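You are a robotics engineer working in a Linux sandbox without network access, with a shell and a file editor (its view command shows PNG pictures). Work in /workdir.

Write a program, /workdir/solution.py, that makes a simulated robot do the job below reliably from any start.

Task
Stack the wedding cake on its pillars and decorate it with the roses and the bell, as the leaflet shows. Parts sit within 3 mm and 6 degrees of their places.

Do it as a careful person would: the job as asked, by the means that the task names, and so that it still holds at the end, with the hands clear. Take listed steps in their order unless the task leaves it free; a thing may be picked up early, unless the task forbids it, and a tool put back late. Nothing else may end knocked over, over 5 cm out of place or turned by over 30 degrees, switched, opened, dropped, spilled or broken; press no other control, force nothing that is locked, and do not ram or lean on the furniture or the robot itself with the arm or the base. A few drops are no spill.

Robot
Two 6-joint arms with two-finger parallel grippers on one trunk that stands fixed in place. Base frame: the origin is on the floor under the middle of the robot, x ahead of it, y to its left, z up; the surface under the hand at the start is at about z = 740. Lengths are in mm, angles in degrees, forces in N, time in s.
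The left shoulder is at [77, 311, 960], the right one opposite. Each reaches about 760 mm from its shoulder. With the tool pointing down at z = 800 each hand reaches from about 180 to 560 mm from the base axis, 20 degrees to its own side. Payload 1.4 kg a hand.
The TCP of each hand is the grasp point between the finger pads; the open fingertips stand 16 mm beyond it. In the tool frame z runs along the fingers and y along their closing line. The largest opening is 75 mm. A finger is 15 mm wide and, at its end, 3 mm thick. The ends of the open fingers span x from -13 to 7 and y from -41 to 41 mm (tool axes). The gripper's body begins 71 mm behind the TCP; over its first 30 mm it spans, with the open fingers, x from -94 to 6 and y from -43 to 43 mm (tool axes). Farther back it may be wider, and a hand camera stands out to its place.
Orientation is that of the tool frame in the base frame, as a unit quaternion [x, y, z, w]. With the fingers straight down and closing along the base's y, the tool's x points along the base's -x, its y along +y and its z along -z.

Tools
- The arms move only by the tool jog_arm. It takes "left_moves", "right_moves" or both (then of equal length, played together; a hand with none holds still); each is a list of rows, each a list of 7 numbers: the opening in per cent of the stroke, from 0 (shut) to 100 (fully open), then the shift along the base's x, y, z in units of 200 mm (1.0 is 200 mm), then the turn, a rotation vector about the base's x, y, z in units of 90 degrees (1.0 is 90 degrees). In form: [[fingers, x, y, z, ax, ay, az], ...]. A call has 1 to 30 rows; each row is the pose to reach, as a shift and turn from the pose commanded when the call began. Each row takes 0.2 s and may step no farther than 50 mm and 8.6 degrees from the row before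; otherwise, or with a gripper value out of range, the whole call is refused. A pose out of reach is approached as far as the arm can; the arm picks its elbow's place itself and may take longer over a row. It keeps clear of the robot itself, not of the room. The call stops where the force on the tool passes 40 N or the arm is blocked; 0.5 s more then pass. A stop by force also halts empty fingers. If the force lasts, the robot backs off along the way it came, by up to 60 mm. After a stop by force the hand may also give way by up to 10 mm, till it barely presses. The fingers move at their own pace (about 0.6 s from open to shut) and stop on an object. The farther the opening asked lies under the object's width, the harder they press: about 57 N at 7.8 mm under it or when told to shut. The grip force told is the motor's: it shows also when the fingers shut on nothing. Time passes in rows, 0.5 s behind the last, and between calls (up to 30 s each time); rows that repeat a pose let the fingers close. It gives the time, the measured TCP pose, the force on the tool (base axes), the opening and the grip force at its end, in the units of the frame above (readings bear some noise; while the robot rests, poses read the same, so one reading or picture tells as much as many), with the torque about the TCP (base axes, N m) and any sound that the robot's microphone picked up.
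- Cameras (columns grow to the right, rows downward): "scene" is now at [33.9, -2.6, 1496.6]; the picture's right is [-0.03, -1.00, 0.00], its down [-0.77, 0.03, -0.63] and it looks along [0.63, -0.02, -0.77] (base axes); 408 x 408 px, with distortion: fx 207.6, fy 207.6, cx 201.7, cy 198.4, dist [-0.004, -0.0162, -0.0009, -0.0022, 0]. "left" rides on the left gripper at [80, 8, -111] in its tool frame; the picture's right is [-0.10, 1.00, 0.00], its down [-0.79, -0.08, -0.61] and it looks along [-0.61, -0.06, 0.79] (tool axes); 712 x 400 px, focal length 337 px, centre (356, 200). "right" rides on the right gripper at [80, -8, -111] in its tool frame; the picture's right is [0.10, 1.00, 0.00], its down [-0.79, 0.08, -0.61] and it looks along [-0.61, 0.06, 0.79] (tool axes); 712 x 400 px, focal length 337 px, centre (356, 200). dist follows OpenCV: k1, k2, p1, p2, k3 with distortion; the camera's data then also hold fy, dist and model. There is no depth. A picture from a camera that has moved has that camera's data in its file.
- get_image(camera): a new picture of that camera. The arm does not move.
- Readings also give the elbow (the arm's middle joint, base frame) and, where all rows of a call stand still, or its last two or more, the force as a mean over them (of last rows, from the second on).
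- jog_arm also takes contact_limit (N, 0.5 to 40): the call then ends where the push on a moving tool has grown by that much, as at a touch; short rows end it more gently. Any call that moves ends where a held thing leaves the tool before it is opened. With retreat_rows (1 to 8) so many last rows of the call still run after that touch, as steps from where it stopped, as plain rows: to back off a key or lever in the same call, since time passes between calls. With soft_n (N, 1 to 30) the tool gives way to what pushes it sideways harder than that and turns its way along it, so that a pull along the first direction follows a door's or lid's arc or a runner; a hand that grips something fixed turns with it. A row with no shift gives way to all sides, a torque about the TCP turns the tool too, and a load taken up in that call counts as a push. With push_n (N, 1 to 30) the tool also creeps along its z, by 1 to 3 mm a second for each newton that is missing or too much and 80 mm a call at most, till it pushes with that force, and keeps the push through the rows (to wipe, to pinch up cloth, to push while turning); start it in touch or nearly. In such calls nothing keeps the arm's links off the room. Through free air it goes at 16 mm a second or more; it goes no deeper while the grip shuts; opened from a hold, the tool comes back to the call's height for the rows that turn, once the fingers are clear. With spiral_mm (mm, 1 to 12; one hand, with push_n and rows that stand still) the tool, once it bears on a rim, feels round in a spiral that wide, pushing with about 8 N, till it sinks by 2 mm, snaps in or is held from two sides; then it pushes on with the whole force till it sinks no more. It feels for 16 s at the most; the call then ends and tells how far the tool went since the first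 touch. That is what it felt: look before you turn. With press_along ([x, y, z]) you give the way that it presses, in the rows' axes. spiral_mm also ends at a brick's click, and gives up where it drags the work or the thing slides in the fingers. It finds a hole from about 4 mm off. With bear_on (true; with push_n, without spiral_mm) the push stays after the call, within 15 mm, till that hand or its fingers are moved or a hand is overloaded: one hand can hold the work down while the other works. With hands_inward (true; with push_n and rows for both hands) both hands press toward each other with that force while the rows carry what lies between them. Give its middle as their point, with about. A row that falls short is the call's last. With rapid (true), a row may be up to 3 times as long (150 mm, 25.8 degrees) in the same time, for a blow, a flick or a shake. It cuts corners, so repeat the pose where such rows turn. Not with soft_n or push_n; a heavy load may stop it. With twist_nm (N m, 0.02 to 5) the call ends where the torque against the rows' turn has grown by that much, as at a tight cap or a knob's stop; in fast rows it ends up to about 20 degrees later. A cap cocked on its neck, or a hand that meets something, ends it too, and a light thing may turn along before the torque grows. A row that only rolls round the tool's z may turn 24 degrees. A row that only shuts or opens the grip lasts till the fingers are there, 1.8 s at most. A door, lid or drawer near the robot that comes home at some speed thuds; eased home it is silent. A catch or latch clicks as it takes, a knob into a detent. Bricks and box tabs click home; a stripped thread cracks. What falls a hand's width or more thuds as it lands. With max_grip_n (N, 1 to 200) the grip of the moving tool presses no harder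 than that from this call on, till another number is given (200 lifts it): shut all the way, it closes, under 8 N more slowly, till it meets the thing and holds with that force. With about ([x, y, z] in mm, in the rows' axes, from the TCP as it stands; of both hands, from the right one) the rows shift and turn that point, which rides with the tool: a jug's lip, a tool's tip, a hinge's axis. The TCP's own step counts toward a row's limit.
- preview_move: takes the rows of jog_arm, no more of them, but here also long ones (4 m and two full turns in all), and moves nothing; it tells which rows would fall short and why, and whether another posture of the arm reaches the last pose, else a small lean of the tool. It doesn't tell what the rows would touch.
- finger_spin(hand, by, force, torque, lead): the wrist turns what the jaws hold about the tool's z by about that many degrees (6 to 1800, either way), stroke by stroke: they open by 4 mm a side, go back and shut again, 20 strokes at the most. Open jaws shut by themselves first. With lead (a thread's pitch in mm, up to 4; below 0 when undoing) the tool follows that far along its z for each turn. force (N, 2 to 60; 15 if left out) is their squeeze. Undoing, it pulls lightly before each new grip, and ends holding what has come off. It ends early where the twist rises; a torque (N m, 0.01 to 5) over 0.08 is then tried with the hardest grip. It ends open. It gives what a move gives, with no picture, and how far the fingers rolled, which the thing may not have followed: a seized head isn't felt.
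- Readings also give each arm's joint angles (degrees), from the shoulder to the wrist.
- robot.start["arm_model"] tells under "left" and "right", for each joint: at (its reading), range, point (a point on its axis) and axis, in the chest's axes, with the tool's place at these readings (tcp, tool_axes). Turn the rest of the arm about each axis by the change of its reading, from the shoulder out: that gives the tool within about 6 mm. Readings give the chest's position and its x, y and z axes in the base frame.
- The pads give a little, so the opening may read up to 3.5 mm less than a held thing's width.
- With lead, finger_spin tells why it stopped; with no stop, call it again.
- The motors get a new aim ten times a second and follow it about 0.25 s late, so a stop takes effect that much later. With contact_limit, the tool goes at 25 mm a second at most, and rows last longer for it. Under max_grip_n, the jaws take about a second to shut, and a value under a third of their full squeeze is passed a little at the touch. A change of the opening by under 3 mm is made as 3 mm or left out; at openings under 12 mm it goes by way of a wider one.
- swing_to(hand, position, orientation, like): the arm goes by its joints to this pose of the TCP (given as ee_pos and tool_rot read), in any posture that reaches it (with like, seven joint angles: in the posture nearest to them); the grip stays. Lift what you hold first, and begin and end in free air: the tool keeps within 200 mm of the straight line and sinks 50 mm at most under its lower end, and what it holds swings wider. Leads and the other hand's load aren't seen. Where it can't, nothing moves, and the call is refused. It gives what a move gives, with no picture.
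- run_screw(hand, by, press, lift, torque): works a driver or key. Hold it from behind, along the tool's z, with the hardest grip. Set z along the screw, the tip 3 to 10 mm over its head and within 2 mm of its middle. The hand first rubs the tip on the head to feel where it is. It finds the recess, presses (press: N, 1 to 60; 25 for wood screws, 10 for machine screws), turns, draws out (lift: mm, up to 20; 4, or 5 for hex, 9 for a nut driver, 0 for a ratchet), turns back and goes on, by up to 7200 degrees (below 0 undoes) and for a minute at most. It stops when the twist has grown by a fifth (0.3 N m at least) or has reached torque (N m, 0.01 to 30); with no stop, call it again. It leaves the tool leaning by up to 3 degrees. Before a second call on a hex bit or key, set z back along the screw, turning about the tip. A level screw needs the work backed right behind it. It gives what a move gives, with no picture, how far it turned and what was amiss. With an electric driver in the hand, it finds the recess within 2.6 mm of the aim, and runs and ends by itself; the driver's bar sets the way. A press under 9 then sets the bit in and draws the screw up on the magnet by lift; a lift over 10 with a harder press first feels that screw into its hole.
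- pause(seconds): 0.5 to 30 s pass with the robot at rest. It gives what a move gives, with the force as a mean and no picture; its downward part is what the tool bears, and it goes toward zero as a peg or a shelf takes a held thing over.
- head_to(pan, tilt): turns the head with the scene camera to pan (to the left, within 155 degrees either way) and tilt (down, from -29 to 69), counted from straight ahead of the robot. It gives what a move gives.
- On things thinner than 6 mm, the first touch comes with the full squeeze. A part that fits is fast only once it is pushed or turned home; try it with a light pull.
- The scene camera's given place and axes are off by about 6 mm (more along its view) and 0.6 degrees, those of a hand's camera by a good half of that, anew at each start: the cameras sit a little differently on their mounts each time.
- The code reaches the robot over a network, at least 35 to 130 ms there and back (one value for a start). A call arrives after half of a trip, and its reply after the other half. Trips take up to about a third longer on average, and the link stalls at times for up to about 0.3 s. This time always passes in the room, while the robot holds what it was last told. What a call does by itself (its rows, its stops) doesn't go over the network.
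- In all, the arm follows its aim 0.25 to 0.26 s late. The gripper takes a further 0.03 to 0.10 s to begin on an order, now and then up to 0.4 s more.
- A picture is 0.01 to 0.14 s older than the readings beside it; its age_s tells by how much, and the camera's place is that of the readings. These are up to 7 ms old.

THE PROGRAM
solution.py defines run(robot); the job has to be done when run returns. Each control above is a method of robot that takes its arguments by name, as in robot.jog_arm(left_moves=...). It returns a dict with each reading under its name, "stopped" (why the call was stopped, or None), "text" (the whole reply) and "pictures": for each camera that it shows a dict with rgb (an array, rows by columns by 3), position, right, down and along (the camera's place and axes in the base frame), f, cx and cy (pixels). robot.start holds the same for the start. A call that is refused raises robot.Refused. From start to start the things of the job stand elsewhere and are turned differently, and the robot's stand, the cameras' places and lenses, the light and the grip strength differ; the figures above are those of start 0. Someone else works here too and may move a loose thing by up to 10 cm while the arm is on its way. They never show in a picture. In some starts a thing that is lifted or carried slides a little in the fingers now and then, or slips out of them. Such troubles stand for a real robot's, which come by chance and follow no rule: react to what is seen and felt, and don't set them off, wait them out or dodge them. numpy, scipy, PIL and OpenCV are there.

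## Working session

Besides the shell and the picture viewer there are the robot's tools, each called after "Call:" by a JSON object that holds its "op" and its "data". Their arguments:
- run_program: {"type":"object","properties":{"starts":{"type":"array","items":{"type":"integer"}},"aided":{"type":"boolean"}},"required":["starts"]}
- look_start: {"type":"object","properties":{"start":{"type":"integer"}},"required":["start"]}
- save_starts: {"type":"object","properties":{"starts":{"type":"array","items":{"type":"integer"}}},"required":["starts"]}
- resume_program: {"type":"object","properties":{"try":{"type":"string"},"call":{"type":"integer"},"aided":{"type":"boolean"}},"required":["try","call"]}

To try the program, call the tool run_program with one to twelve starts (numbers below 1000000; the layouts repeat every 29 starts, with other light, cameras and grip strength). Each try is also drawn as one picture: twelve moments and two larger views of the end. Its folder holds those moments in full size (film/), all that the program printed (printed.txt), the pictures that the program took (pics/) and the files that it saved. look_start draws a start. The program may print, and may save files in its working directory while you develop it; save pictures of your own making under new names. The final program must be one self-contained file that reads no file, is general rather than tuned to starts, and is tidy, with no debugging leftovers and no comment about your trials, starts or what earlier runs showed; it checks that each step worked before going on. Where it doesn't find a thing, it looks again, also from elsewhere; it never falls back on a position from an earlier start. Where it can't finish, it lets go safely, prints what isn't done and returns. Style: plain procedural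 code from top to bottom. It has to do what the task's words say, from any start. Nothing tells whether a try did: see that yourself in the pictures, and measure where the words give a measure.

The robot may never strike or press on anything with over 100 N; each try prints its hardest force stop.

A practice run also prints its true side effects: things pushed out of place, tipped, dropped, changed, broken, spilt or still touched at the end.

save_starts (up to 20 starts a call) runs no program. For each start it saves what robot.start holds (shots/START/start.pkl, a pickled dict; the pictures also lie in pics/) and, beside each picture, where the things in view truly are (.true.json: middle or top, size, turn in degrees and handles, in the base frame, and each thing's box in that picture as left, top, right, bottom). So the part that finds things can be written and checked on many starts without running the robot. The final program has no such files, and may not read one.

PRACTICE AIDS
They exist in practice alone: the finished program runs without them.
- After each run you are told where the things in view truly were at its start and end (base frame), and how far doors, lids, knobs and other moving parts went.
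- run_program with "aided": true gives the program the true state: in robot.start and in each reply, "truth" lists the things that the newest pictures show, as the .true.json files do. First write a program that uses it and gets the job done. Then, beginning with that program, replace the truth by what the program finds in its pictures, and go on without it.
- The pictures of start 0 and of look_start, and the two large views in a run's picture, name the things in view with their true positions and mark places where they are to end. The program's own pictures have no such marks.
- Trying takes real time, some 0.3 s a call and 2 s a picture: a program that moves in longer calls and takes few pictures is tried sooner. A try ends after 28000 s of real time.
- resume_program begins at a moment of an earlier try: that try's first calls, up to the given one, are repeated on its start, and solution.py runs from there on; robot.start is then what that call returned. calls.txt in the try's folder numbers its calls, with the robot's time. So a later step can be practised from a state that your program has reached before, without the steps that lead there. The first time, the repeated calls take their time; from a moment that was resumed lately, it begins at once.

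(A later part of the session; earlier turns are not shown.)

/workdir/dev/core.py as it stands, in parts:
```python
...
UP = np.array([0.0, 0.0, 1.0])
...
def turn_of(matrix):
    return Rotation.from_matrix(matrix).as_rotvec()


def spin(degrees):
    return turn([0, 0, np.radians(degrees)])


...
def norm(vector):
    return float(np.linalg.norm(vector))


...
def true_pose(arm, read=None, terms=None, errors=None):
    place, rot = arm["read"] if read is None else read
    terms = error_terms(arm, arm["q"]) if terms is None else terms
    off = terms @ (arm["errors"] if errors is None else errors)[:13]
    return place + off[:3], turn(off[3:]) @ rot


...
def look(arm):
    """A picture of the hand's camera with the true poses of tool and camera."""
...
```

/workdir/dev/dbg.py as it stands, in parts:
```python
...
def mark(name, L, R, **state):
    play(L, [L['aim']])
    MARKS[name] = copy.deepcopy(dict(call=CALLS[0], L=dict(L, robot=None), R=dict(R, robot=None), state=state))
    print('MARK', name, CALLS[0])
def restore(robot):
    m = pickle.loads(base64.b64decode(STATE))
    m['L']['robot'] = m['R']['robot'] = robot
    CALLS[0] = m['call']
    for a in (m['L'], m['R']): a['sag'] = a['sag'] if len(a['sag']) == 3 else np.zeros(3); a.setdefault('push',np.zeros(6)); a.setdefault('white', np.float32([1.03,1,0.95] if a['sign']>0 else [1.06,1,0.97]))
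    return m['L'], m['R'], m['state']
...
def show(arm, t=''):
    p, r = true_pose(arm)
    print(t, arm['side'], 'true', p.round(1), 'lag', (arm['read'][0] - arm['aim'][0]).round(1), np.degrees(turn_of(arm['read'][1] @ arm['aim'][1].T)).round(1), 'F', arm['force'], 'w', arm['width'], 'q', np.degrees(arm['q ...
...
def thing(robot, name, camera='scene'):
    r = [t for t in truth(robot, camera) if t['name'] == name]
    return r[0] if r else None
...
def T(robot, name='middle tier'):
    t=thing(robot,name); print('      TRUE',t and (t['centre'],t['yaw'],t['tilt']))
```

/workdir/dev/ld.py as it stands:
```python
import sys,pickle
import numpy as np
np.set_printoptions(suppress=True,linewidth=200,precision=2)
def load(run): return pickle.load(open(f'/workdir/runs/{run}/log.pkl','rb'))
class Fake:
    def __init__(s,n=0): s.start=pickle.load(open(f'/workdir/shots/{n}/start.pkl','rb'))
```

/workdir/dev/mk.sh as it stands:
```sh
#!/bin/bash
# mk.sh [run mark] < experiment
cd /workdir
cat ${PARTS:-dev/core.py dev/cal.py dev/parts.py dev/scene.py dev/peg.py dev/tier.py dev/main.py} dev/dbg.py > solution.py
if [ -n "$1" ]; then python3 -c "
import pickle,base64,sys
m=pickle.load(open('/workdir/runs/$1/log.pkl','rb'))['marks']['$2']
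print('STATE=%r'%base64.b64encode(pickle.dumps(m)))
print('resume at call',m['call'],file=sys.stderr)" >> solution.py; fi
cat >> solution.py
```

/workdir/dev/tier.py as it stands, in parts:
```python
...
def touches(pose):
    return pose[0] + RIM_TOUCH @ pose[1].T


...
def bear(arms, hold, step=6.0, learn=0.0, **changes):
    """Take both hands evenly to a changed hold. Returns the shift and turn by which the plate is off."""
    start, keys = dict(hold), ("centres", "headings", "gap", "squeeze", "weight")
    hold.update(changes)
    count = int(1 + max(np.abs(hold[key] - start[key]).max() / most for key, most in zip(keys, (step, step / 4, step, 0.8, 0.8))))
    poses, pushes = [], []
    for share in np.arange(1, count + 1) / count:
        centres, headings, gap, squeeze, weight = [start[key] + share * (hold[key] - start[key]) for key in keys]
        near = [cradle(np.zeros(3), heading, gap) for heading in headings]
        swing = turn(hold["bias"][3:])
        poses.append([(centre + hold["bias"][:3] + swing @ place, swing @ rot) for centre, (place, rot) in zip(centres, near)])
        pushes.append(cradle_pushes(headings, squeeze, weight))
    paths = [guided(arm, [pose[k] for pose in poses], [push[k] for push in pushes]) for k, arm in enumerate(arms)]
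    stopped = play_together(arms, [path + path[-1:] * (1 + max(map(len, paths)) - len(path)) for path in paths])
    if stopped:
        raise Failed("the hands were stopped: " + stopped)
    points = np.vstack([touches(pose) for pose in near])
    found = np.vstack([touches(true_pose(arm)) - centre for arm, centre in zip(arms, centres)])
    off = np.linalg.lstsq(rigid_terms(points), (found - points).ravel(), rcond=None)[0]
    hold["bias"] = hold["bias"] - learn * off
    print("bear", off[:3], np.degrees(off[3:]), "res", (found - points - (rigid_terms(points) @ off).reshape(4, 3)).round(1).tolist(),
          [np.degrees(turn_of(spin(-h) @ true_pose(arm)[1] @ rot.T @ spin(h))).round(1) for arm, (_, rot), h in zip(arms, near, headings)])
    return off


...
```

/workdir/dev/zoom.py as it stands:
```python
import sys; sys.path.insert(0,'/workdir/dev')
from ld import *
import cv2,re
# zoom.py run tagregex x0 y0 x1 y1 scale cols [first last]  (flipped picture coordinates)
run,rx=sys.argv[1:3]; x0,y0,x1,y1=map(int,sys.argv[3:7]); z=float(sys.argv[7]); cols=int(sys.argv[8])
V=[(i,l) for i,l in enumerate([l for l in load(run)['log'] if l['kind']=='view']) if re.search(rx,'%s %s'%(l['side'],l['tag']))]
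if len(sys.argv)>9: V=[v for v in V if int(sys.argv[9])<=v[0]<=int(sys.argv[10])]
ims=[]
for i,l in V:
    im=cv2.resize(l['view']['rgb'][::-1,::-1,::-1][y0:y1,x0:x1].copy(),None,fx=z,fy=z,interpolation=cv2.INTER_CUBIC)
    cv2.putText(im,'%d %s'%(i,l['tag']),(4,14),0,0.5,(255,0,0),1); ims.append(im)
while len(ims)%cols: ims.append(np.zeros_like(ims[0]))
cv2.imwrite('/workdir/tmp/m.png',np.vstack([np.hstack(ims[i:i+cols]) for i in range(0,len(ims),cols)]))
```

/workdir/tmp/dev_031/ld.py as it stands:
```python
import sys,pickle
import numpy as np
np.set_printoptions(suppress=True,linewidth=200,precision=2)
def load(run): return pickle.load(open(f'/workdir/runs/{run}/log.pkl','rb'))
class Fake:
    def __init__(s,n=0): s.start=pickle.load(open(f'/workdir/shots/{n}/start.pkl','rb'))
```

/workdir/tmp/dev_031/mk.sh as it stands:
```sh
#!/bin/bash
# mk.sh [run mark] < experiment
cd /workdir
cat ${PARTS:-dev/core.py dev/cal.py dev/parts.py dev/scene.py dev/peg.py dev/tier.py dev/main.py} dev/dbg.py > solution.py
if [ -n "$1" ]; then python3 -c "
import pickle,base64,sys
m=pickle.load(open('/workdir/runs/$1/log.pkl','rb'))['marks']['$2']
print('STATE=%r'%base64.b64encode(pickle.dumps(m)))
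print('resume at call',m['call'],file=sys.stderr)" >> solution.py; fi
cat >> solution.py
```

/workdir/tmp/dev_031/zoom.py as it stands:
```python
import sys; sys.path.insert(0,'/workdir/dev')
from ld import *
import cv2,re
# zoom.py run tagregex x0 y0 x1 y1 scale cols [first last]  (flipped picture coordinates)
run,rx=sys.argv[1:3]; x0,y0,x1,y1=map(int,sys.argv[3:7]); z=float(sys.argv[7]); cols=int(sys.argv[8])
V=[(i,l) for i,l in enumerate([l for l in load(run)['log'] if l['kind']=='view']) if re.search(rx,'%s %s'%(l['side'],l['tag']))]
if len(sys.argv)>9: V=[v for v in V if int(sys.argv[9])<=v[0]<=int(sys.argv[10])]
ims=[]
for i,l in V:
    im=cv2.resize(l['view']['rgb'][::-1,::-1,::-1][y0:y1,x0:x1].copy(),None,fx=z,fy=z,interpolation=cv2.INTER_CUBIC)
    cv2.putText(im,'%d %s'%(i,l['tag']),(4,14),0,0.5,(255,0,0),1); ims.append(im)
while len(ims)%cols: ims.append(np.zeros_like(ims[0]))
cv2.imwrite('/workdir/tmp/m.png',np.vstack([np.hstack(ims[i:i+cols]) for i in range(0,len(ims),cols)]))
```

Call:
{"op": "resume_program", "data": {"try": "032_start0", "call": 287, "aided": false}}

```text
start 0: the program crashed; ended at 547 s after 22 calls; force stops 0; side effects: wc middle is still touched; picture: runs/034_start0/film.png
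truly, at the start (base frame, mm): bottom tier middle [407.0, -27.0, 778.0], turned -91.0 degrees; middle tier middle [357.0, 212.0, 773.0], turned -93.0 degrees; top tier middle [365.0, -219.0, 768.0], turned -110.0 degrees; bell topper middle [486.0, -406.0, 778.0], turned -105.0 degrees; tall pillar middle [593.0, 307.0, 793.0], turned -83.0 degrees; short pillar middle [539.0, 300.0, 788.0], turned -83.0 degrees; tall pillar middle [599.0, 255.0, 793.0], turned -83.0 degrees; short pillar middle [546.0, 248.0, 788.0], turned -83.0 degrees; tall pillar middle [606.0, 204.0, 793.0], turned -83.0 degrees; short pillar middle [552.0, 197.0, 788.0], turned -83.0 degrees; tall pillar middle [612.0, 152.0, 793.0], turned -83.0 degrees; short pillar middle [559.0, 145.0, 788.0], turned -83.0 degrees; rose pick middle [575.0, -306.0, 770.0], turned -105.0 degrees; rose pick middle [502.0, -348.0, 770.0], turned -105.0 degrees; rose pick middle [533.0, -232.0, 770.0], turned -105.0 degrees; rose pick middle [560.0, -364.0, 770.0], turned -105.0 degrees
truly, at the end (base frame, mm): bottom tier middle [407.0, -27.0, 778.0], turned -91.0 degrees; middle tier middle [362.0, 211.0, 773.0], turned -94.0 degrees; top tier middle [365.0, -219.0, 768.0], turned -110.0 degrees; bell topper middle [486.0, -406.0, 778.0], turned -105.0 degrees; short pillar middle [539.0, 300.0, 788.0], turned -83.0 degrees; tall pillar middle [376.0, 7.0, 820.0], turned -106.0 degrees; short pillar middle [546.0, 248.0, 788.0], turned -83.0 degrees; tall pillar middle [440.0, 5.0, 820.0], turned -110.0 degrees; short pillar middle [552.0, 197.0, 788.0], turned -83.0 degrees; tall pillar middle [438.0, -60.0, 820.0], turned -100.0 degrees; short pillar middle [559.0, 145.0, 788.0], turned -83.0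 degrees; rose pick middle [394.0, 52.0, 817.0], turned -12.0 degrees; pillar rack middle [576.0, 226.0, 765.0], turned -83.0 degrees
]
4.0
 left true [355.5 288.  758.2] lag [12.1 19.6 -6.3] [ 4.7 -2.8  0. ] F [ 0.4  5.1 -0.4] w 75.0 q [ -13.   33.  122.   37.   48. -108.]
 right true [323.  149.4 758. ] lag [-13.6 -39.9 -43.5] [-9.6  4.7 -1.5] F [-2.1 -5.4 -1.7] w 74.8 q [ 59.  46. 101.  -9.  88.  -2.]
bear [ 1.64 -0.69  2.82] [1.7  0.07 1.  ] res [[-0.9, -2.6, 0.7], [-0.9, -2.5, -0.5], [0.6, 2.1, 0.5], [1.2, 3.1, -0.7]] [array([-1. , -1.6,  1.1]), array([-0.1,  0.3,  0.1])]
4.5
 left true [356.1 285.9 760.7] lag [16.5 21.3 -3.9] [ 4.9 -3.7  0.7] F [1.1 5.9 1.1] w 75.0 q [ -12.   32.  123.   36.   47. -107.]
 right true [324.3 149.1 758.3] lag [-12.2 -41.4 -44.6] [-10.4   4.5  -1.9] F [-1.6 -5.5 -1.1] w 75.0 q [ 59.  46. 101. -10.  89.  -2.]
bear [ 1.69 -1.85  3.88] [ 2.22 -0.05  0.81] res [[-1.2, -3.9, 0.8], [-1.2, -3.9, -0.6], [0.9, 3.4, 0.6], [1.5, 4.4, -0.8]] [array([-1. , -2.7,  0.9]), array([-0. ,  0.2, -0. ])]
5.0
 left true [356.  283.5 762.1] lag [19.4 21.4 -1.3] [ 4.7 -4.4  0.6] F [0.9 6.3 2.7] w 75.0 q [ -13.   33.  122.   37.   46. -108.]
 right true [324.5 149.3 758.8] lag [-12.3 -46.  -49.5] [-11.6   4.8  -2.6] F [-1.1 -5.  -1.9] w 75.0 q [ 59.  46. 101. -10.  89.  -2.]
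bear [ 1.56 -1.66  4.03] [ 2.23 -0.04  0.83] res [[-1.4, -4.3, 0.8], [-1.4, -4.5, -0.5], [1.1, 3.9, 0.5], [1.7, 4.9, -0.8]] [array([-0.9, -2.8,  0.7]), array([ 0.1,  0.2, -0.1])]
5.5
 left true [355.7 283.2 762.2] lag [25.9 24.7 -1.2] [ 5.4 -5.7  0.3] F [3.8 7.6 3.2] w 75.0 q [ -13.   33.  122.   37.   46. -108.]
 right true [324.6 150.  759. ] lag [-14.5 -52.9 -58.7] [-13.2   5.7  -2.8] F [-3.  -8.  -1.8] w 75.0 q [ 59.  46. 101. -10.  89.  -2.]
STOP stopped in row 3 (right hand): the arm was blocked (hand on something outside); the commanded pose is now the measured one
Traceback (most recent call last):
  File "solution.py", line 1032, in run
    try: experiment(Counted(robot))
         ~~~~~~~~~~^^^^^^^^^^^^^^^^
  File "solution.py", line 1041, in experiment
    bear(A,H,squeeze=s); print(s); show(L); show(R)
    ~~~~^^^^^^^^^^^^^^^
  File "solution.py", line 915, in bear
    raise Failed("the hands were stopped: " + stopped)
<run_path>.Failed: the hands were stopped: stopped in row 3 (right hand): the arm was blocked (hand on something outside); the commanded pose is now the measured one
```

```bash
cd /workdir; grep -v ^bear runs/034_start0/printed.txt | cut -c1-170
```

```text
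TEXT 288 
1.0
 left true [354.1 289.3 757. ] lag [ 1.1  5.5 -1.5] [ 1.6 -0.2 -0.2] F [0.9 1.  0.7] w 75.0 q [ -12.   33.  122.   37.   49. -108.]
 right true [320.7 147.8 757.1] lag [ -5.4 -13.5 -13.1] [-3.1  1.2 -0.4] F [ 0.9 -1.1 -2.2] w 74.8 q [ 59.  46. 101.  -9.  89.  -2.]
1.5
 left true [354.5 288.8 757. ] lag [ 1.2  6.3 -3.4] [ 1.9 -0.2 -0.3] F [ 1.4  1.5 -2. ] w 75.0 q [ -12.   33.  123.   36.   49. -108.]
 right true [321.8 147.9 757.1] lag [ -7.1 -15.7 -13.4] [-3.7  1.6 -0.6] F [-4.1 -5.6  1.3] w 74.8 q [ 59.  46. 101.  -9.  88.  -2.]
2.0
 left true [354.9 289.  757.5] lag [ 1.8  8.1 -3.8] [ 2.3 -0.3  0. ] F [ 1.2  3.4 -1.5] w 75.0 q [ -12.   33.  122.   36.   49. -108.]
 right true [322.8 148.6 757.6] lag [-10.8 -22.7 -25.1] [-5.8  2.6 -0.3] F [-0.7 -2.4 -1.1] w 74.8 q [ 59.  46. 101.  -9.  89.  -2.]
2.5
 left true [354.8 288.3 757.4] lag [ 6.4 11.5 -1.5] [ 2.9 -1.5  0.2] F [-0.5  2.9  0.1] w 75.0 q [ -13.   33.  123.   36.   48. -108.]
 right true [322.2 149.1 757.3] lag [ -9.1 -24.8 -26.8] [-6.3  2.7 -0.8] F [-0.8 -2.3 -1.8] w 74.8 q [ 59.  46. 101.  -9.  88.  -2.]
3.0
 left true [354.9 288.2 757. ] lag [ 8.8 14.1 -2.9] [ 3.6 -2.2  0.2] F [-0.2  2.3  0. ] w 75.0 q [ -13.   33.  123.   36.   48. -108.]
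 right true [322.4 149.  757.9] lag [-12.3 -30.6 -33.2] [-7.3  3.8 -0.9] F [-1.8 -4.4 -1.7] w 74.8 q [ 59.  46. 101.  -9.  88.  -2.]
3.5
 left true [354.9 288.1 757.1] lag [10.6 16.9 -4.4] [ 4.2 -2.4  0.3] F [ 1.   4.2 -0.8] w 75.0 q [ -13.   33.  122.   36.   48. -108.]
 right true [322.7 149.1 757.8] lag [-11.5 -34.2 -36.3] [-8.3  4.1 -1.3] F [ 0.  -3.6 -1.7] w 74.8 q [ 59.  46. 101. -10.  88.  -2.]
4.0
 left true [355.5 288.  758.2] lag [12.1 19.6 -6.3] [ 4.7 -2.8  0. ] F [ 0.4  5.1 -0.4] w 75.0 q [ -13.   33.  122.   37.   48. -108.]
 right true [323.  149.4 758. ] lag [-13.6 -39.9 -43.5] [-9.6  4.7 -1.5] F [-2.1 -5.4 -1.7] w 74.8 q [ 59.  46. 101.  -9.  88.  -2.]
4.5
 left true [356.1 285.9 760.7] lag [16.5 21.3 -3.9] [ 4.9 -3.7  0.7] F [1.1 5.9 1.1] w 75.0 q [ -12.   32.  123.   36.   47. -107.]
 right true [324.3 149.1 758.3] lag [-12.2 -41.4 -44.6] [-10.4   4.5  -1.9] F [-1.6 -5.5 -1.1] w 75.0 q [ 59.  46. 101. -10.  89.  -2.]
5.0
 left true [356.  283.5 762.1] lag [19.4 21.4 -1.3] [ 4.7 -4.4  0.6] F [0.9 6.3 2.7] w 75.0 q [ -13.   33.  122.   37.   46. -108.]
 right true [324.5 149.3 758.8] lag [-12.3 -46.  -49.5] [-11.6   4.8  -2.6] F [-1.1 -5.  -1.9] w 75.0 q [ 59.  46. 101. -10.  89.  -2.]
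5.5
 left true [355.7 283.2 762.2] lag [25.9 24.7 -1.2] [ 5.4 -5.7  0.3] F [3.8 7.6 3.2] w 75.0 q [ -13.   33.  122.   37.   46. -108.]
 right true [324.6 150.  759. ] lag [-14.5 -52.9 -58.7] [-13.2   5.7  -2.8] F [-3.  -8.  -1.8] w 75.0 q [ 59.  46. 101. -10.  89.  -2.]
STOP stopped in row 3 (right hand): the arm was blocked (hand on something outside); the commanded pose is now the measured one
Traceback (most recent call last):
  File "solution.py", line 1032, in run
    try: experiment(Counted(robot))
         ~~~~~~~~~~^^^^^^^^^^^^^^^^
  File "solution.py", line 1041, in experiment
    bear(A,H,squeeze=s); print(s); show(L); show(R)
    ~~~~^^^^^^^^^^^^^^^
  File "solution.py", line 915, in bear
    raise Failed("the hands were stopped: " + stopped)
<run_path>.Failed: the hands were stopped: stopped in row 3 (right hand): the arm was blocked (hand on something outside); the commanded pose is now the measured one
```

```bash
cd /workdir; dev/mk.sh 032_start0 by <<'E'
def experiment(robot):
    L,R,S=restore(robot); W=S['W']; H=S['H']; M=W['tiers']['middle']; B=W['tiers']['bottom']; A=[L,R]
    C=H['centres'].copy(); out=[]
    def rep():
        s=''
        for a,c,h in zip(A,C,H['headings']):
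            t=(touches(true_pose(a))-c)@spin(h); s+=' | %s z %s'%((-t[:,0]-61.5).round(1),(t[:,2]+754).round(1))
        return s
    for dz in (-8,-5,-3,-1,1,3):
        bear(A,H,centres=C+dz*UP,gap=10,step=2); r0=rep()
        bear(A,H,gap=1,step=2); bear(A,H,squeeze=1.5); out.append('%d free %s\n   touch %s'%(754+dz,r0,rep())); look(L,'t'); look(R,'t')
        bear(A,H,squeeze=0); bear(A,H,gap=10)
    print('\n'.join(out))
E
```

```text
resume at call 287
```

Call:
{"op": "resume_program", "data": {"try": "032_start0", "call": 287, "aided": false}}

```text
start 0: the program ran to its end; ended at 558 s after 42 calls; force stops 0; side effects: none; picture: runs/035_start0/film.png
truly, at the start (base frame, mm): bottom tier middle [407.0, -27.0, 778.0], turned -91.0 degrees; middle tier middle [357.0, 212.0, 773.0], turned -93.0 degrees; top tier middle [365.0, -219.0, 768.0], turned -110.0 degrees; bell topper middle [486.0, -406.0, 778.0], turned -105.0 degrees; tall pillar middle [593.0, 307.0, 793.0], turned -83.0 degrees; short pillar middle [539.0, 300.0, 788.0], turned -83.0 degrees; tall pillar middle [599.0, 255.0, 793.0], turned -83.0 degrees; short pillar middle [546.0, 248.0, 788.0], turned -83.0 degrees; tall pillar middle [606.0, 204.0, 793.0], turned -83.0 degrees; short pillar middle [552.0, 197.0, 788.0], turned -83.0 degrees; tall pillar middle [612.0, 152.0, 793.0], turned -83.0 degrees; short pillar middle [559.0, 145.0, 788.0], turned -83.0 degrees; rose pick middle [575.0, -306.0, 770.0], turned -105.0 degrees; rose pick middle [502.0, -348.0, 770.0], turned -105.0 degrees; rose pick middle [533.0, -232.0, 770.0], turned -105.0 degrees; rose pick middle [560.0, -364.0, 770.0], turned -105.0 degrees
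truly, at the end (base frame, mm): bottom tier middle [407.0, -27.0, 778.0], turned -91.0 degrees; middle tier middle [362.0, 213.0, 773.0], turned -91.0 degrees; top tier middle [365.0, -219.0, 768.0], turned -110.0 degrees; bell topper middle [486.0, -406.0, 778.0], turned -105.0 degrees; short pillar middle [539.0, 300.0, 788.0], turned -83.0 degrees; tall pillar middle [376.0, 7.0, 820.0], turned -106.0 degrees; short pillar middle [546.0, 248.0, 788.0], turned -83.0 degrees; tall pillar middle [440.0, 5.0, 820.0], turned -110.0 degrees; short pillar middle [552.0, 197.0, 788.0], turned -83.0 degrees; tall pillar middle [438.0, -60.0, 820.0], turned -100.0 degrees; short pillar middle [559.0, 145.0, 788.0], turned -83.0 degrees; rose pick middle [394.0, 52.0, 817.0], turned -12.0 degrees; pillar rack middle [576.0, 226.0, 765.0], turned -83.0 degrees
[-0.1, -0.2, -0.0], [0.0, -0.0, 0.0], [0.2, 0.3, -0.0]] [array([-0.2, -0.3,  0.3]), array([-0.1,  0.6,  0.1])]
bear [1.38 0.64 0.7 ] [-0.34  0.18  1.01] res [[0.1, 1.8, 0.1], [0.1, 1.2, -0.1], [-0.4, -2.1, 0.1], [0.2, -1.0, -0.1]] [array([-0.3, -0.3,  0.5]), array([-0.2,  0.7,  0. ])]
bear [0.81 1.13 1.17] [-0.03  0.33  1.07] res [[-0.2, 0.8, 0.1], [-0.2, 0.1, -0.1], [-0.1, -0.9, 0.1], [0.5, 0.0, -0.1]] [array([-0.5, -0.4,  0.5]), array([0.1, 0.8, 0.2])]
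bear [1.8  0.72 0.02] [ 0.21 -0.08  1.26] res [[-0.0, 2.4, 0.3], [-0.0, 1.1, -0.2], [-0.4, -2.5, 0.2], [0.4, -1.1, -0.3]] [array([-0.4, -0.1,  0.3]), array([-0.4,  1. , -0. ])]
bear [1.9  0.6  0.03] [ 0.62 -0.13  0.42] res [[0.1, 1.2, 0.2], [0.1, 0.7, -0.2], [-0.2, -1.1, 0.2], [-0.1, -0.8, -0.2]] [array([-0.2, -0.3,  0. ]), array([-0.1,  0.8,  0.2])]
bear [2.37 0.68 0.22] [ 0.8  -0.25  0.46] res [[0.1, 0.8, 0.2], [0.1, 0.7, -0.2], [-0.2, -1.0, 0.2], [-0.0, -0.6, -0.2]] [array([-0.1, -0.3,  0.4]), array([-0.2,  0.7,  0.1])]
bear [1.57 0.46 0.29] [0.07 0.14 0.95] res [[0.1, 1.8, 0.3], [0.1, 1.0, -0.2], [-0.3, -1.8, 0.2], [0.1, -1.0, -0.3]] [array([-0.6, -0.1,  0.3]), array([-0.3,  0.8,  0.2])]
bear [1.6  0.12 1.46] [-0.03  0.25  0.91] res [[-0.4, 0.1, 0.2], [-0.4, -0.7, -0.2], [0.1, -0.2, 0.2], [0.6, 0.8, -0.2]] [array([-0.5, -0.8,  0.3]), array([-0.1,  0.7,  0.1])]
bear [1.84 0.35 1.12] [0.12 0.02 0.97] res [[-0.2, 1.0, 0.3], [-0.2, 0.0, -0.2], [-0.1, -0.9, 0.2], [0.4, -0.1, -0.3]] [array([-0.4, -0.5,  0.2]), array([-0.3,  0.7,  0.3])]
bear [ 1.44 -0.31 -0.5 ] [ 1.26 -0.18  0.31] res [[0.2, 1.1, 0.3], [0.2, 1.0, -0.2], [-0.3, -1.2, 0.2], [-0.1, -0.9, -0.3]] [array([-0.3, -0.2,  0.3]), array([0. , 1.1, 0. ])]
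746 free  | [11.2 11.6] z [750.3 750. ] | [5.8 6.5] z [752.9 752.7]
   touch  | [4.2 5.2] z [750.5 750. ] | [-2.4 -1.7] z [752.7 753. ]
749 free  | [8.  8.3] z [751.6 751.3] | [3.3 3.6] z [753.3 753.2]
   touch  | [0.9 1.4] z [751.3 750.5] | [-1.9 -1.6] z [753.8 754.2]
751 free  | [10.7 11. ] z [752.5 752.5] | [6.7 7.1] z [753.3 753.3]
   touch  | [0.9 1.3] z [752.1 750.9] | [-1.3 -1.1] z [753.6 753.7]
753 free  | [11.  11.3] z [753.3 752.8] | [7.2 7.2] z [754.  753.7]
   touch  | [1.6 1.8] z [753.3 752.2] | [-0.5 -0.4] z [753.9 754.1]
755 free  | [10.8 11.2] z [755.5 755.3] | [7.5 7.7] z [756.1 756. ]
   touch  | [2.3 2.9] z [756.5 755.8] | [-0.2  0.1] z [756.3 756.4]
757 free  | [11.2 11.7] z [758.3 758.2] | [8.9 9. ] z [756.3 756.1]
   touch  | [0.6 1. ] z [758.8 758.1] | [-0.4 -0.3] z [758.7 758.5]
```

```bash
cd /workdir; python3 - <<'E'
s=open('/workdir/dev/tier.py').read()
old=s[s.index('    print("bear"'):s.index('    return off\n')]
s=s.replace(old,'''    print("bear", off[:3].round(1), np.degrees(off[3:]).round(1), "gap %.1f" % np.mean(np.linalg.norm((found - off[:3])[:, :2], axis=1) - 72), "lag", [round(norm(a["aim"][0] - a["read"][0])) for a in arms],
          [np.degrees(turn_of(spin(-h) @ true_pose(arm)[1] @ rot.T @ spin(h))).round(1).tolist() for arm, (_, rot), h in zip(arms, near, headings)])
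''')
open('/workdir/dev/tier.py','w').write(s)
E
dev/mk.sh 032_start0 by <<'E'
def experiment(robot):
    L,R,S=restore(robot); W=S['W']; H=S['H']; M=W['tiers']['middle']; B=W['tiers']['bottom']; A=[L,R]
    bear(A,H,centres=H['centres']-3*UP,step=2)
    bear(A,H,gap=0,step=3); T(robot); look(L,'touch'); look(R,'touch')
    bear(A,H,squeeze=3.5); T(robot); look(L,'squeeze'); look(R,'squeeze')
    bear(A,H,weight=5); T(robot)
    bear(A,H,centres=H['centres']+20*UP,step=3,learn=0.8); T(robot); look(L,'up'); look(R,'up')
    bear(A,H,centres=H['centres']+10*UP,step=3,learn=0.8); T(robot)
    bear(A,H,centres=H['centres']+10*UP,step=3,learn=0.8); T(robot); look(L,'up'); look(R,'up'); show(L); show(R)
    mark('up',L,R,W=W,H=H)
    bear(A,H,centres=H['centres']+105*UP,learn=0.8); T(robot); print(H['centres'])
    bear(A,H,centres=np.array([B['top']+82*UP]*2),headings=H['headings']+B['yaw']-M['yaw'],learn=0.8); T(robot); print(H['centres']); look(L,'over'); look(R,'over')
    bear(A,H,centres=H['centres']-10*UP,step=2,learn=0.8); T(robot)
    bear(A,H,centres=H['centres']-6*UP,step=1,learn=0.8); T(robot); look(L,'low'); look(R,'low'); show(L); show(R)
    mark('low',L,R,W=W,H=H)
E
```

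```text
resume at call 287
```

Call:
{"op": "resume_program", "data": {"try": "032_start0", "call": 287, "aided": true}}

```text
start 0: the program ran to its end; ended at 547 s after 36 calls; force stops 0; side effects: wc middle is still touched; picture: runs/036_start0/film.png
truly, at the start (base frame, mm): bottom tier middle [407.0, -27.0, 778.0], turned -91.0 degrees; middle tier middle [357.0, 212.0, 773.0], turned -93.0 degrees; top tier middle [365.0, -219.0, 768.0], turned -110.0 degrees; bell topper middle [486.0, -406.0, 778.0], turned -105.0 degrees; tall pillar middle [593.0, 307.0, 793.0], turned -83.0 degrees; short pillar middle [539.0, 300.0, 788.0], turned -83.0 degrees; tall pillar middle [599.0, 255.0, 793.0], turned -83.0 degrees; short pillar middle [546.0, 248.0, 788.0], turned -83.0 degrees; tall pillar middle [606.0, 204.0, 793.0], turned -83.0 degrees; short pillar middle [552.0, 197.0, 788.0], turned -83.0 degrees; tall pillar middle [612.0, 152.0, 793.0], turned -83.0 degrees; short pillar middle [559.0, 145.0, 788.0], turned -83.0 degrees; rose pick middle [575.0, -306.0, 770.0], turned -105.0 degrees; rose pick middle [502.0, -348.0, 770.0], turned -105.0 degrees; rose pick middle [533.0, -232.0, 770.0], turned -105.0 degrees; rose pick middle [560.0, -364.0, 770.0], turned -105.0 degrees
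truly, at the end (base frame, mm): bottom tier middle [407.0, -27.0, 778.0], turned -91.0 degrees; middle tier middle [408.0, -26.0, 903.0], turned -91.0 degrees; top tier middle [365.0, -219.0, 768.0], turned -110.0 degrees; tall pillar middle [374.0, -58.0, 820.0], turned -136.0 degrees; tall pillar middle [376.0, 7.0, 820.0], turned -106.0 degrees; short pillar middle [546.0, 248.0, 788.0], turned -83.0 degrees; tall pillar middle [440.0, 5.0, 820.0], turned -110.0 degrees; tall pillar middle [438.0, -60.0, 820.0], turned -100.0 degrees; short pillar middle [559.0, 145.0, 788.0], turned -83.0 degrees; rose pick middle [391.0, -106.0, 817.0], turned -3.0 degrees; rose pick middle [354.0, 34.0, 817.0], turned 165.0 degrees; rose pick middle [330.0, -3.0, 817.0], turned -77.0 degrees; rose pick middle [329.0, -48.0, 817.0], turned -136.0 degrees; rose pick middle [352.0, -85.0, 817.0], turned -99.0 degrees; rose pick middle [394.0, 52.0, 817.0], turned -12.0 degrees; pillar rack middle [576.0, 226.0, 765.0], turned -83.0 degrees
TEXT 288 
bear [0.8 0.7 0.9] [-0.9  0.2  0.2] gap 10.4 lag [2, 3] [[-0.2, 0.0, 0.2], [-0.3, 0.2, 0.6]]
bear [0.7 0.9 0.9] [-0.6  0.4 -0.4] gap 2.1 lag [4, 4] [[-0.4, -0.1, 0.4], [0.1, 1.2, 0.4]]
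      TRUE ([358.0, 211.0, 773.0], -94.0, 0)
bear [-1.   1.1  1.3] [-1.1  1.1  1. ] gap -0.8 lag [25, 52] [[-1.2, -0.6, 0.3], [0.3, 0.3, 0.3]]
      TRUE ([360.0, 213.0, 773.0], -93.0, 0)
bear [2.3 1.8 2.4] [-1.1  0.3  0.4] gap -1.2 lag [28, 71] [[-0.2, -0.7, 0.3], [-0.1, 0.0, 0.1]]
      TRUE ([364.0, 214.0, 775.0], -93.0, 0)
bear [4.9 2.5 3.8] [-1.1  0.   0.2] gap -1.3 lag [28, 69] [[0.1, -0.6, 0.2], [-0.3, -0.6, 0.1]]
      TRUE ([366.0, 214.0, 796.0], -94.0, 0)
bear [2.5 0.5 1.7] [-0.7 -0.1  0.7] gap -1.0 lag [28, 68] [[0.4, 0.1, 0.3], [-0.2, -1.3, -0.2]]
      TRUE ([363.0, 213.0, 804.0], -94.0, 1)
bear [ 0.1 -0.3 -0.4] [0.3 0.  0.2] gap -1.0 lag [28, 68] [[0.2, 0.6, -0.1], [0.4, -1.7, -0.7]]
      TRUE ([360.0, 211.0, 811.0], -94.0, 1)
 left true [355.8 286.6 793.3] lag [ 12.4  22.6 -10.4] [ 5.6 -2.9  0.3] F [ 0.8  5.3 -3.1] w 75.0 q [ -11.   25.  123.   42.   49. -107.]
 right true [322.  149.3 793.2] lag [-11.1 -42.7 -52.1] [-10.9   4.8  -1.7] F [-1.1 -5.3 -3.5] w 75.0 q [ 60.  41. 103.  -8.  89.  -1.]
MARK up 309
bear [ 0.1 -0.4  0.5] [ 0.1  0.  -0.2] gap -0.8 lag [28, 60] [[0.2, 0.6, -0.4], [0.3, -1.8, -1.0]]
      TRUE ([359.0, 212.0, 917.0], -94.0, 1)
[[356.57 214.07 894.79]
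 [358.34 212.72 895.63]]
bear [-0.6 -2.4  0.7] [ 2.  -0.7 -1.6] gap -1.4 lag [33, 41] [[0.9, -0.1, -0.7], [0.5, -1.2, -1.2]]
      TRUE ([407.0, -31.0, 920.0], -92.0, 3)
[[408.03 -27.53 898.65]
 [408.03 -27.53 898.65]]
bear [0.8 0.4 1.1] [-0.4  0.1  0.6] gap -1.5 lag [31, 38] [[0.1, -1.6, 0.9], [0.0, 0.2, 0.2]]
      TRUE ([409.0, -26.0, 911.0], -91.0, 0)
bear [-0.1  0.8 -0.6] [-0.7  0.2  0.1] gap -1.1 lag [32, 38] [[0.0, -1.1, 0.7], [0.1, 0.1, -0.2]]
      TRUE ([408.0, -26.0, 903.0], -91.0, 0)
 left true [404.2  45.9 884.5] lag [  6.2  27.2 -15.1] [6.1 0.9 4.7] F [ 0.7  4.4 -0.5] w 75.0 q [ 28.  21. 106.  26.  53. -53.]
 right true [374.1 -91.2 886.3] lag [-12.4 -27.5 -23.4] [-6.1  5.4 -4.1] F [-0.2 -5.3  0. ] w 75.0 q [ 27.   6. 127.  11.  66. -30.]
MARK low 323
```

```bash
cd /workdir; python3 dev/zoom.py 036_start0 'squeeze|over|low' 190 60 530 380 2.2 2
```

```text
(no output)
```

View /workdir/tmp/m.png

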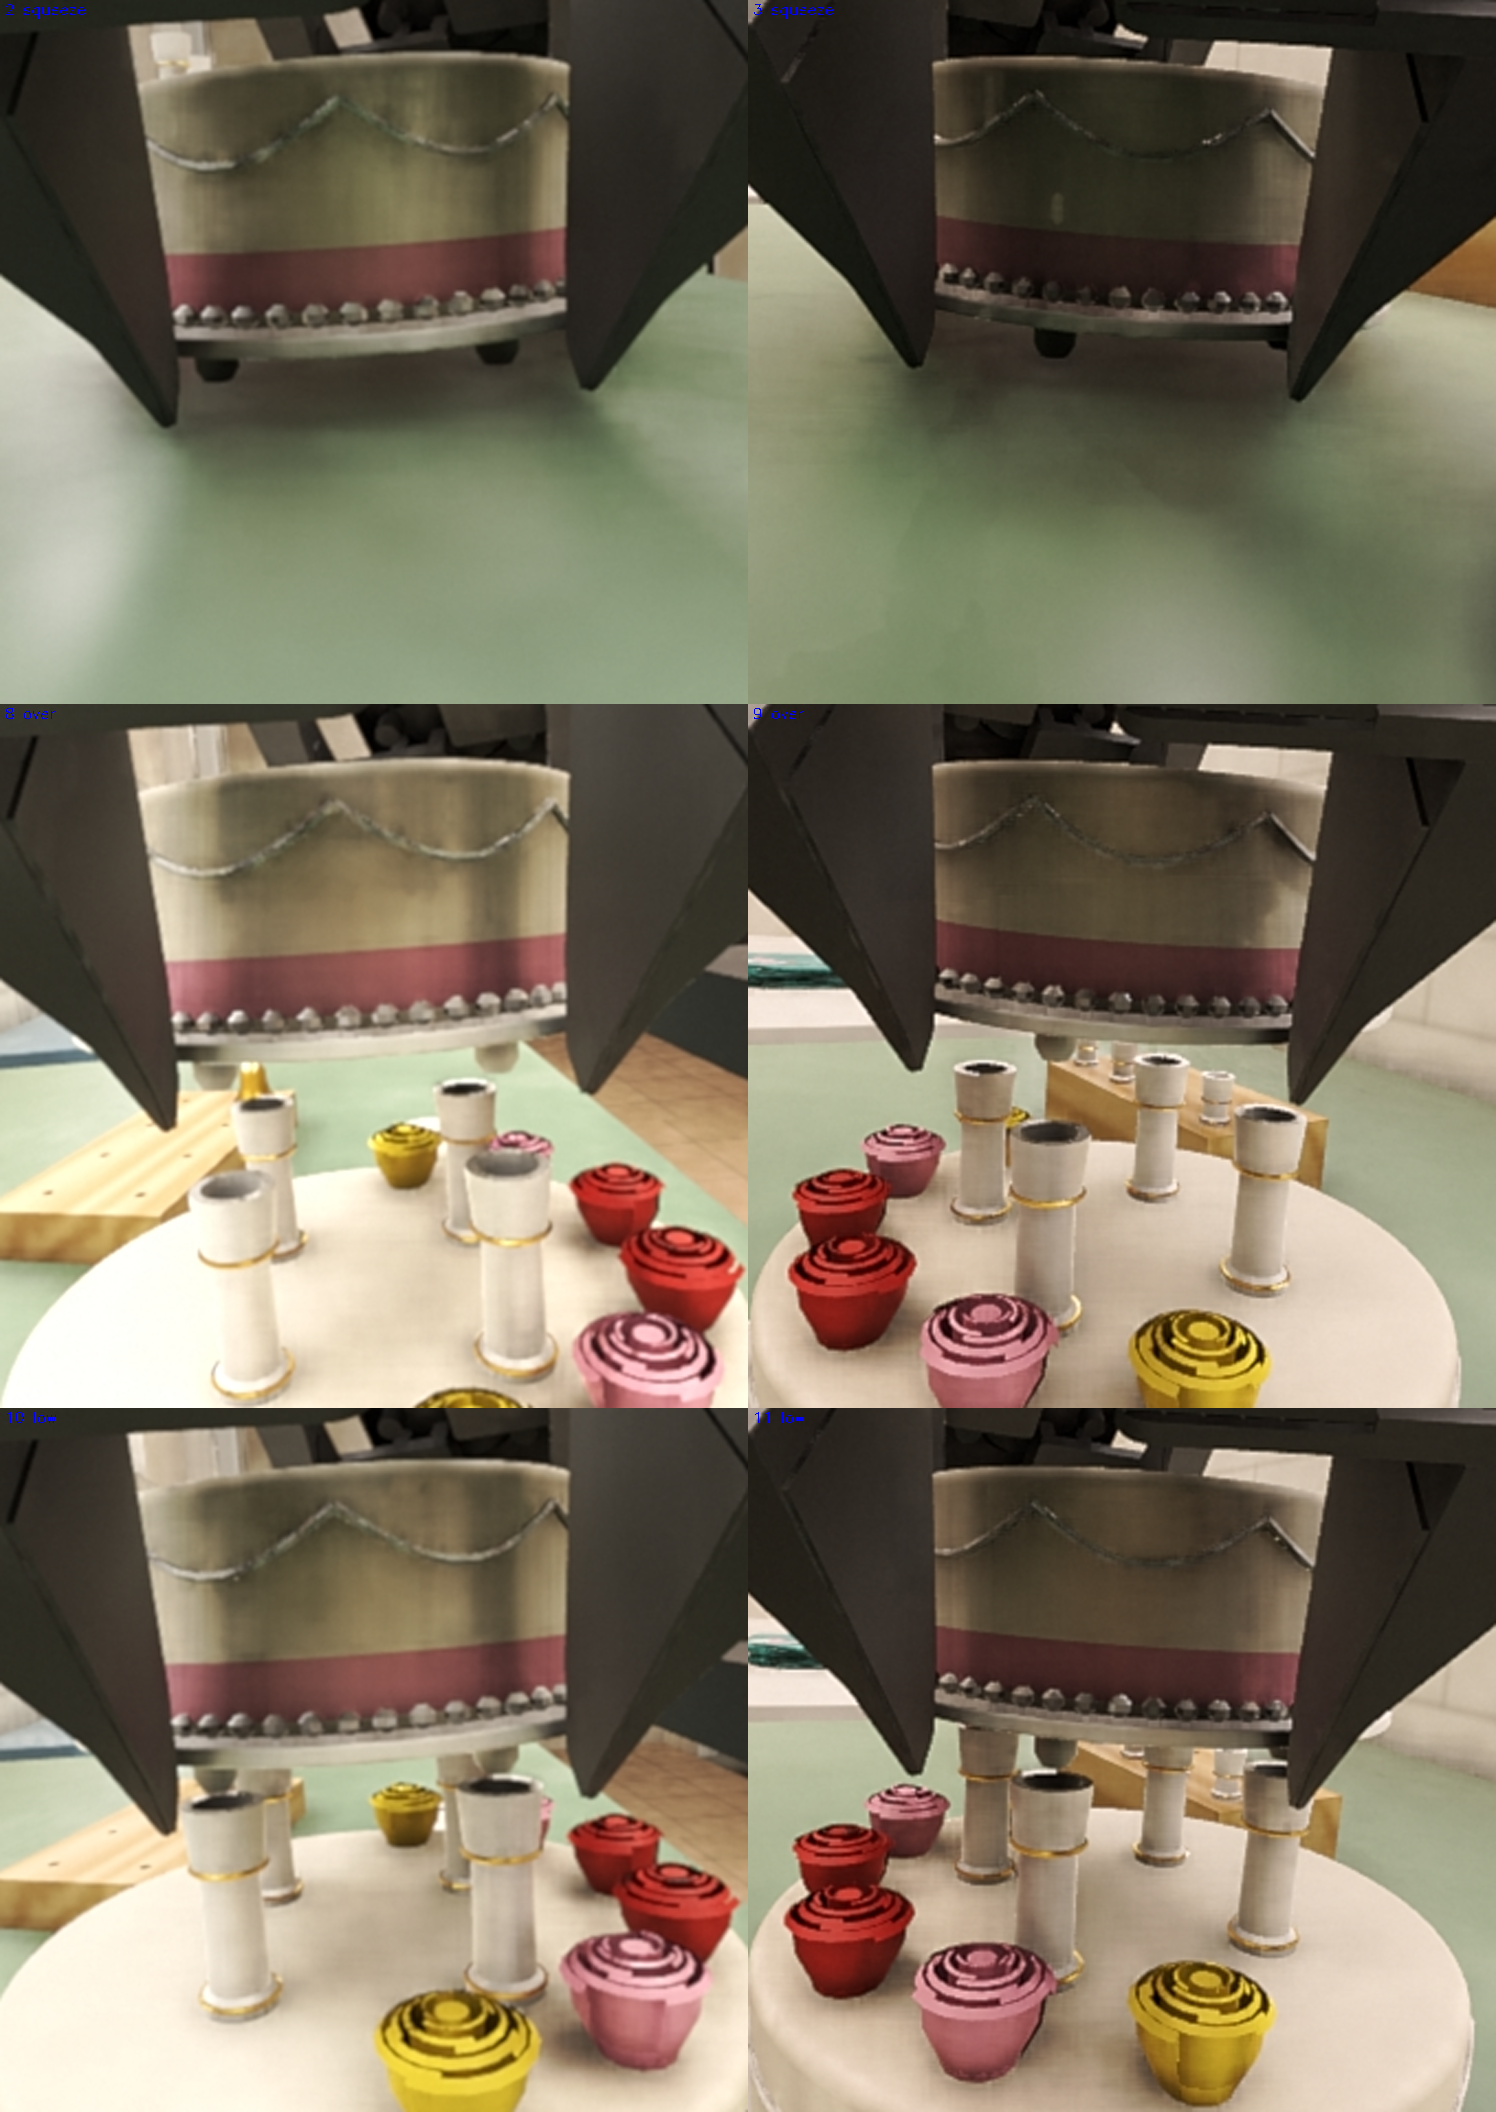

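```bash
cd /workdir; dev/mk.sh 036_start0 low <<'E'
def experiment(robot):
    L,R,S=restore(robot); W=S['W']; H=S['H']; M=W['tiers']['middle']; B=W['tiers']['bottom']; A=[L,R]
    C=H['centres'].copy(); h=H['headings'].copy(); out=[]
    def t():
        t=thing(robot,'middle tier'); return (t['centre'],t['yaw'],t['tilt'])
    for d,y in (((0,0),0),((3,0),0),((0,3),0),((0,0),4),((-5,0),0),((0,-5),0),((0,0),-6),((5,5),0)):
        c=C+[*d,0]
        bear(A,H,centres=c+8*UP,headings=h+y,step=2,learn=.8); bear(A,H,centres=c+4*UP,step=1,learn=.6); bear(A,H,centres=c,step=1,learn=.6); t0=t()
        o=bear(A,H,centres=c-17*UP,step=1.5); t1=t()
        o2=bear(A,H,weight=1); t2=t(); look(L,'seat'); look(R,'seat')
        out.append('%s %s: %s -> %s %s -> %s %s'%(d,y,t0,t1,np.r_[o[:3],np.degrees(o[3:])].round(1),t2,np.r_[o2[:3],np.degrees(o2[3:])].round(1)))
        bear(A,H,weight=4.5); bear(A,H,centres=c+8*UP,step=2)
    print('\n'.join(out))
E
```

```text
resume at call 323
```

Call:
{"op": "resume_program", "data": {"try": "036_start0", "call": 323, "aided": true}}

```text
start 0: the program ran to its end; ended at 698 s after 96 calls; force stops 0; side effects: wc middle is still touched; picture: runs/037_start0/film.png
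truly, at the start (base frame, mm): bottom tier middle [407.0, -27.0, 778.0], turned -91.0 degrees; middle tier middle [357.0, 212.0, 773.0], turned -93.0 degrees; top tier middle [365.0, -219.0, 768.0], turned -110.0 degrees; bell topper middle [486.0, -406.0, 778.0], turned -105.0 degrees; tall pillar middle [593.0, 307.0, 793.0], turned -83.0 degrees; short pillar middle [539.0, 300.0, 788.0], turned -83.0 degrees; tall pillar middle [599.0, 255.0, 793.0], turned -83.0 degrees; short pillar middle [546.0, 248.0, 788.0], turned -83.0 degrees; tall pillar middle [606.0, 204.0, 793.0], turned -83.0 degrees; short pillar middle [552.0, 197.0, 788.0], turned -83.0 degrees; tall pillar middle [612.0, 152.0, 793.0], turned -83.0 degrees; short pillar middle [559.0, 145.0, 788.0], turned -83.0 degrees; rose pick middle [575.0, -306.0, 770.0], turned -105.0 degrees; rose pick middle [502.0, -348.0, 770.0], turned -105.0 degrees; rose pick middle [533.0, -232.0, 770.0], turned -105.0 degrees; rose pick middle [560.0, -364.0, 770.0], turned -105.0 degrees
truly, at the end (base frame, mm): bottom tier middle [407.0, -27.0, 778.0], turned -91.0 degrees; middle tier middle [414.0, -17.0, 917.0], turned -94.0 degrees; top tier middle [365.0, -219.0, 768.0], turned -110.0 degrees; tall pillar middle [374.0, -58.0, 820.0], turned -136.0 degrees; short pillar middle [539.0, 300.0, 788.0], turned -83.0 degrees; tall pillar middle [375.0, 6.0, 820.0], turned -107.0 degrees; short pillar middle [546.0, 248.0, 788.0], turned -83.0 degrees; tall pillar middle [440.0, 5.0, 820.0], turned -107.0 degrees; tall pillar middle [438.0, -60.0, 820.0], turned -106.0 degrees; short pillar middle [559.0, 145.0, 788.0], turned -83.0 degrees; rose pick middle [392.0, -106.0, 817.0], turned -3.0 degrees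; rose pick middle [355.0, 34.0, 817.0], turned 165.0 degrees; rose pick middle [331.0, -3.0, 817.0], turned -77.0 degrees; rose pick middle [330.0, -47.0, 817.0], turned -136.0 degrees; rose pick middle [352.0, -85.0, 817.0], turned -99.0 degrees; rose pick middle [395.0, 52.0, 817.0], turned -12.0 degrees
[-0.6 -1.   0.1] gap -2.7 lag [31, 34] [[1.6, -0.8, 0.7], [-0.7, -2.3, 0.1]]
bear [5.6 1.9 4.4] [-3.6  0.1  0.8] gap -2.4 lag [31, 23] [[1.1, -0.1, 0.9], [-0.9, -2.5, 0.0]]
bear [5.4 2.4 4.5] [-3.2  0.1  0.7] gap -2.4 lag [36, 36] [[0.9, 0.1, 1.0], [-0.8, -2.6, 0.2]]
bear [2.4 1.6 0.3] [-2.5  0.5  0.4] gap -1.4 lag [38, 42] [[0.3, 0.1, 0.9], [-0.3, -1.7, 0.0]]
bear [ 0.5 -0.3 -0.2] [-0.6  0.  -0. ] gap -1.6 lag [34, 39] [[0.4, -0.2, 0.5], [0.2, -1.1, -0.0]]
bear [ 0.7 -0.   1.5] [ 0.3 -0.3  0. ] gap -1.5 lag [30, 36] [[0.5, 0.1, 0.4], [0.0, -1.4, -0.2]]
bear [-0.1  0.3 -0.3] [-0.4  0.1  0.1] gap -1.6 lag [31, 36] [[0.3, -0.0, 0.5], [0.4, -1.1, 0.1]]
bear [3.8 0.2 7.1] [ 1.  -1.2 -0.2] gap -2.7 lag [30, 32] [[1.3, -0.4, 0.4], [-0.5, -2.2, -0.0]]
bear [3.9 2.5 2.8] [-3.4 -0.1  0.9] gap -2.3 lag [29, 21] [[0.7, 0.6, 1.0], [-0.8, -2.9, 0.2]]
bear [3.5 3.1 2.4] [-3.9  0.2  0.7] gap -2.6 lag [38, 33] [[0.6, 0.7, 1.0], [-0.5, -3.0, 0.4]]
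bear [1.5 2.5 0. ] [-2.5  0.4  0.5] gap -1.8 lag [39, 37] [[0.3, 0.8, 0.9], [0.0, -2.3, 0.2]]
(0, 0) 0: ([407.0, -28.0, 903.0], -91.0, 1) -> ([409.0, -28.0, 889.0], -91.0, 0) [ 0.3 -0.3  1.3 -0.1 -0.   0.1] -> ([408.0, -27.0, 888.0], -91.0, 0) [-0.4  0.   0.3 -0.4  0.1  0.4]
(3, 0) 0: ([411.0, -27.0, 904.0], -91.0, 0) -> ([410.0, -27.0, 889.0], -92.0, 1) [-0.8  0.4  1.4  0.3  0.2 -0.3] -> ([410.0, -27.0, 888.0], -92.0, 0) [-1.2  0.6  0.2 -0.1  0.4 -0.1]
(0, 3) 0: ([409.0, -23.0, 905.0], -92.0, 0) -> ([409.0, -25.0, 888.0], -92.0, 0) [ 0.5 -0.1  1.  -0.3 -0.1 -0.5] -> ([408.0, -25.0, 888.0], -92.0, 0) [ 0.1 -0.2  0.2 -0.2  0.  -0.3]
(0, 0) 4: ([407.0, -26.0, 904.0], -88.0, 1) -> ([409.0, -26.0, 889.0], -88.0, 1) [ 0.4  0.2  1.4 -0.6  0.1  0.3] -> ([408.0, -26.0, 888.0], -89.0, 1) [ 0.2  0.1  1.  -0.5  0.1  0.1]
(-5, 0) 0: ([403.0, -29.0, 903.0], -93.0, 1) -> ([404.0, -27.0, 889.0], -92.0, 0) [ 1.  -0.1  1.4 -0.4 -0.1  0.4] -> ([405.0, -27.0, 888.0], -92.0, 0) [ 1.9 -0.1  1.  -0.5 -0.3  0.6]
(0, -5) 0: ([409.0, -32.0, 904.0], -92.0, 0) -> ([416.0, -32.0, 899.0], -93.0, 0) [ 6.6 -0.   9.3 -0.3 -1.5 -0.1] -> ([418.0, -32.0, 899.0], -93.0, 0) [ 8.1 -0.3  8.1 -0.3 -1.9  0. ]
(0, 0) -6: ([407.0, -28.0, 906.0], -100.0, 2) -> ([415.0, -27.0, 899.0], -100.0, 0) [ 5.4  0.2  8.2 -0.6 -1.   0.1] -> ([415.0, -23.0, 897.0], -99.0, 5) [ 5.6  1.9  4.4 -3.6  0.1  0.8]
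(5, 5) 0: ([412.0, -22.0, 907.0], -94.0, 4) -> ([418.0, -22.0, 899.0], -94.0, 0) [ 3.8  0.2  7.1  1.  -1.2 -0.2] -> ([418.0, -17.0, 896.0], -93.0, 7) [ 3.9  2.5  2.8 -3.4 -0.1  0.9]
```

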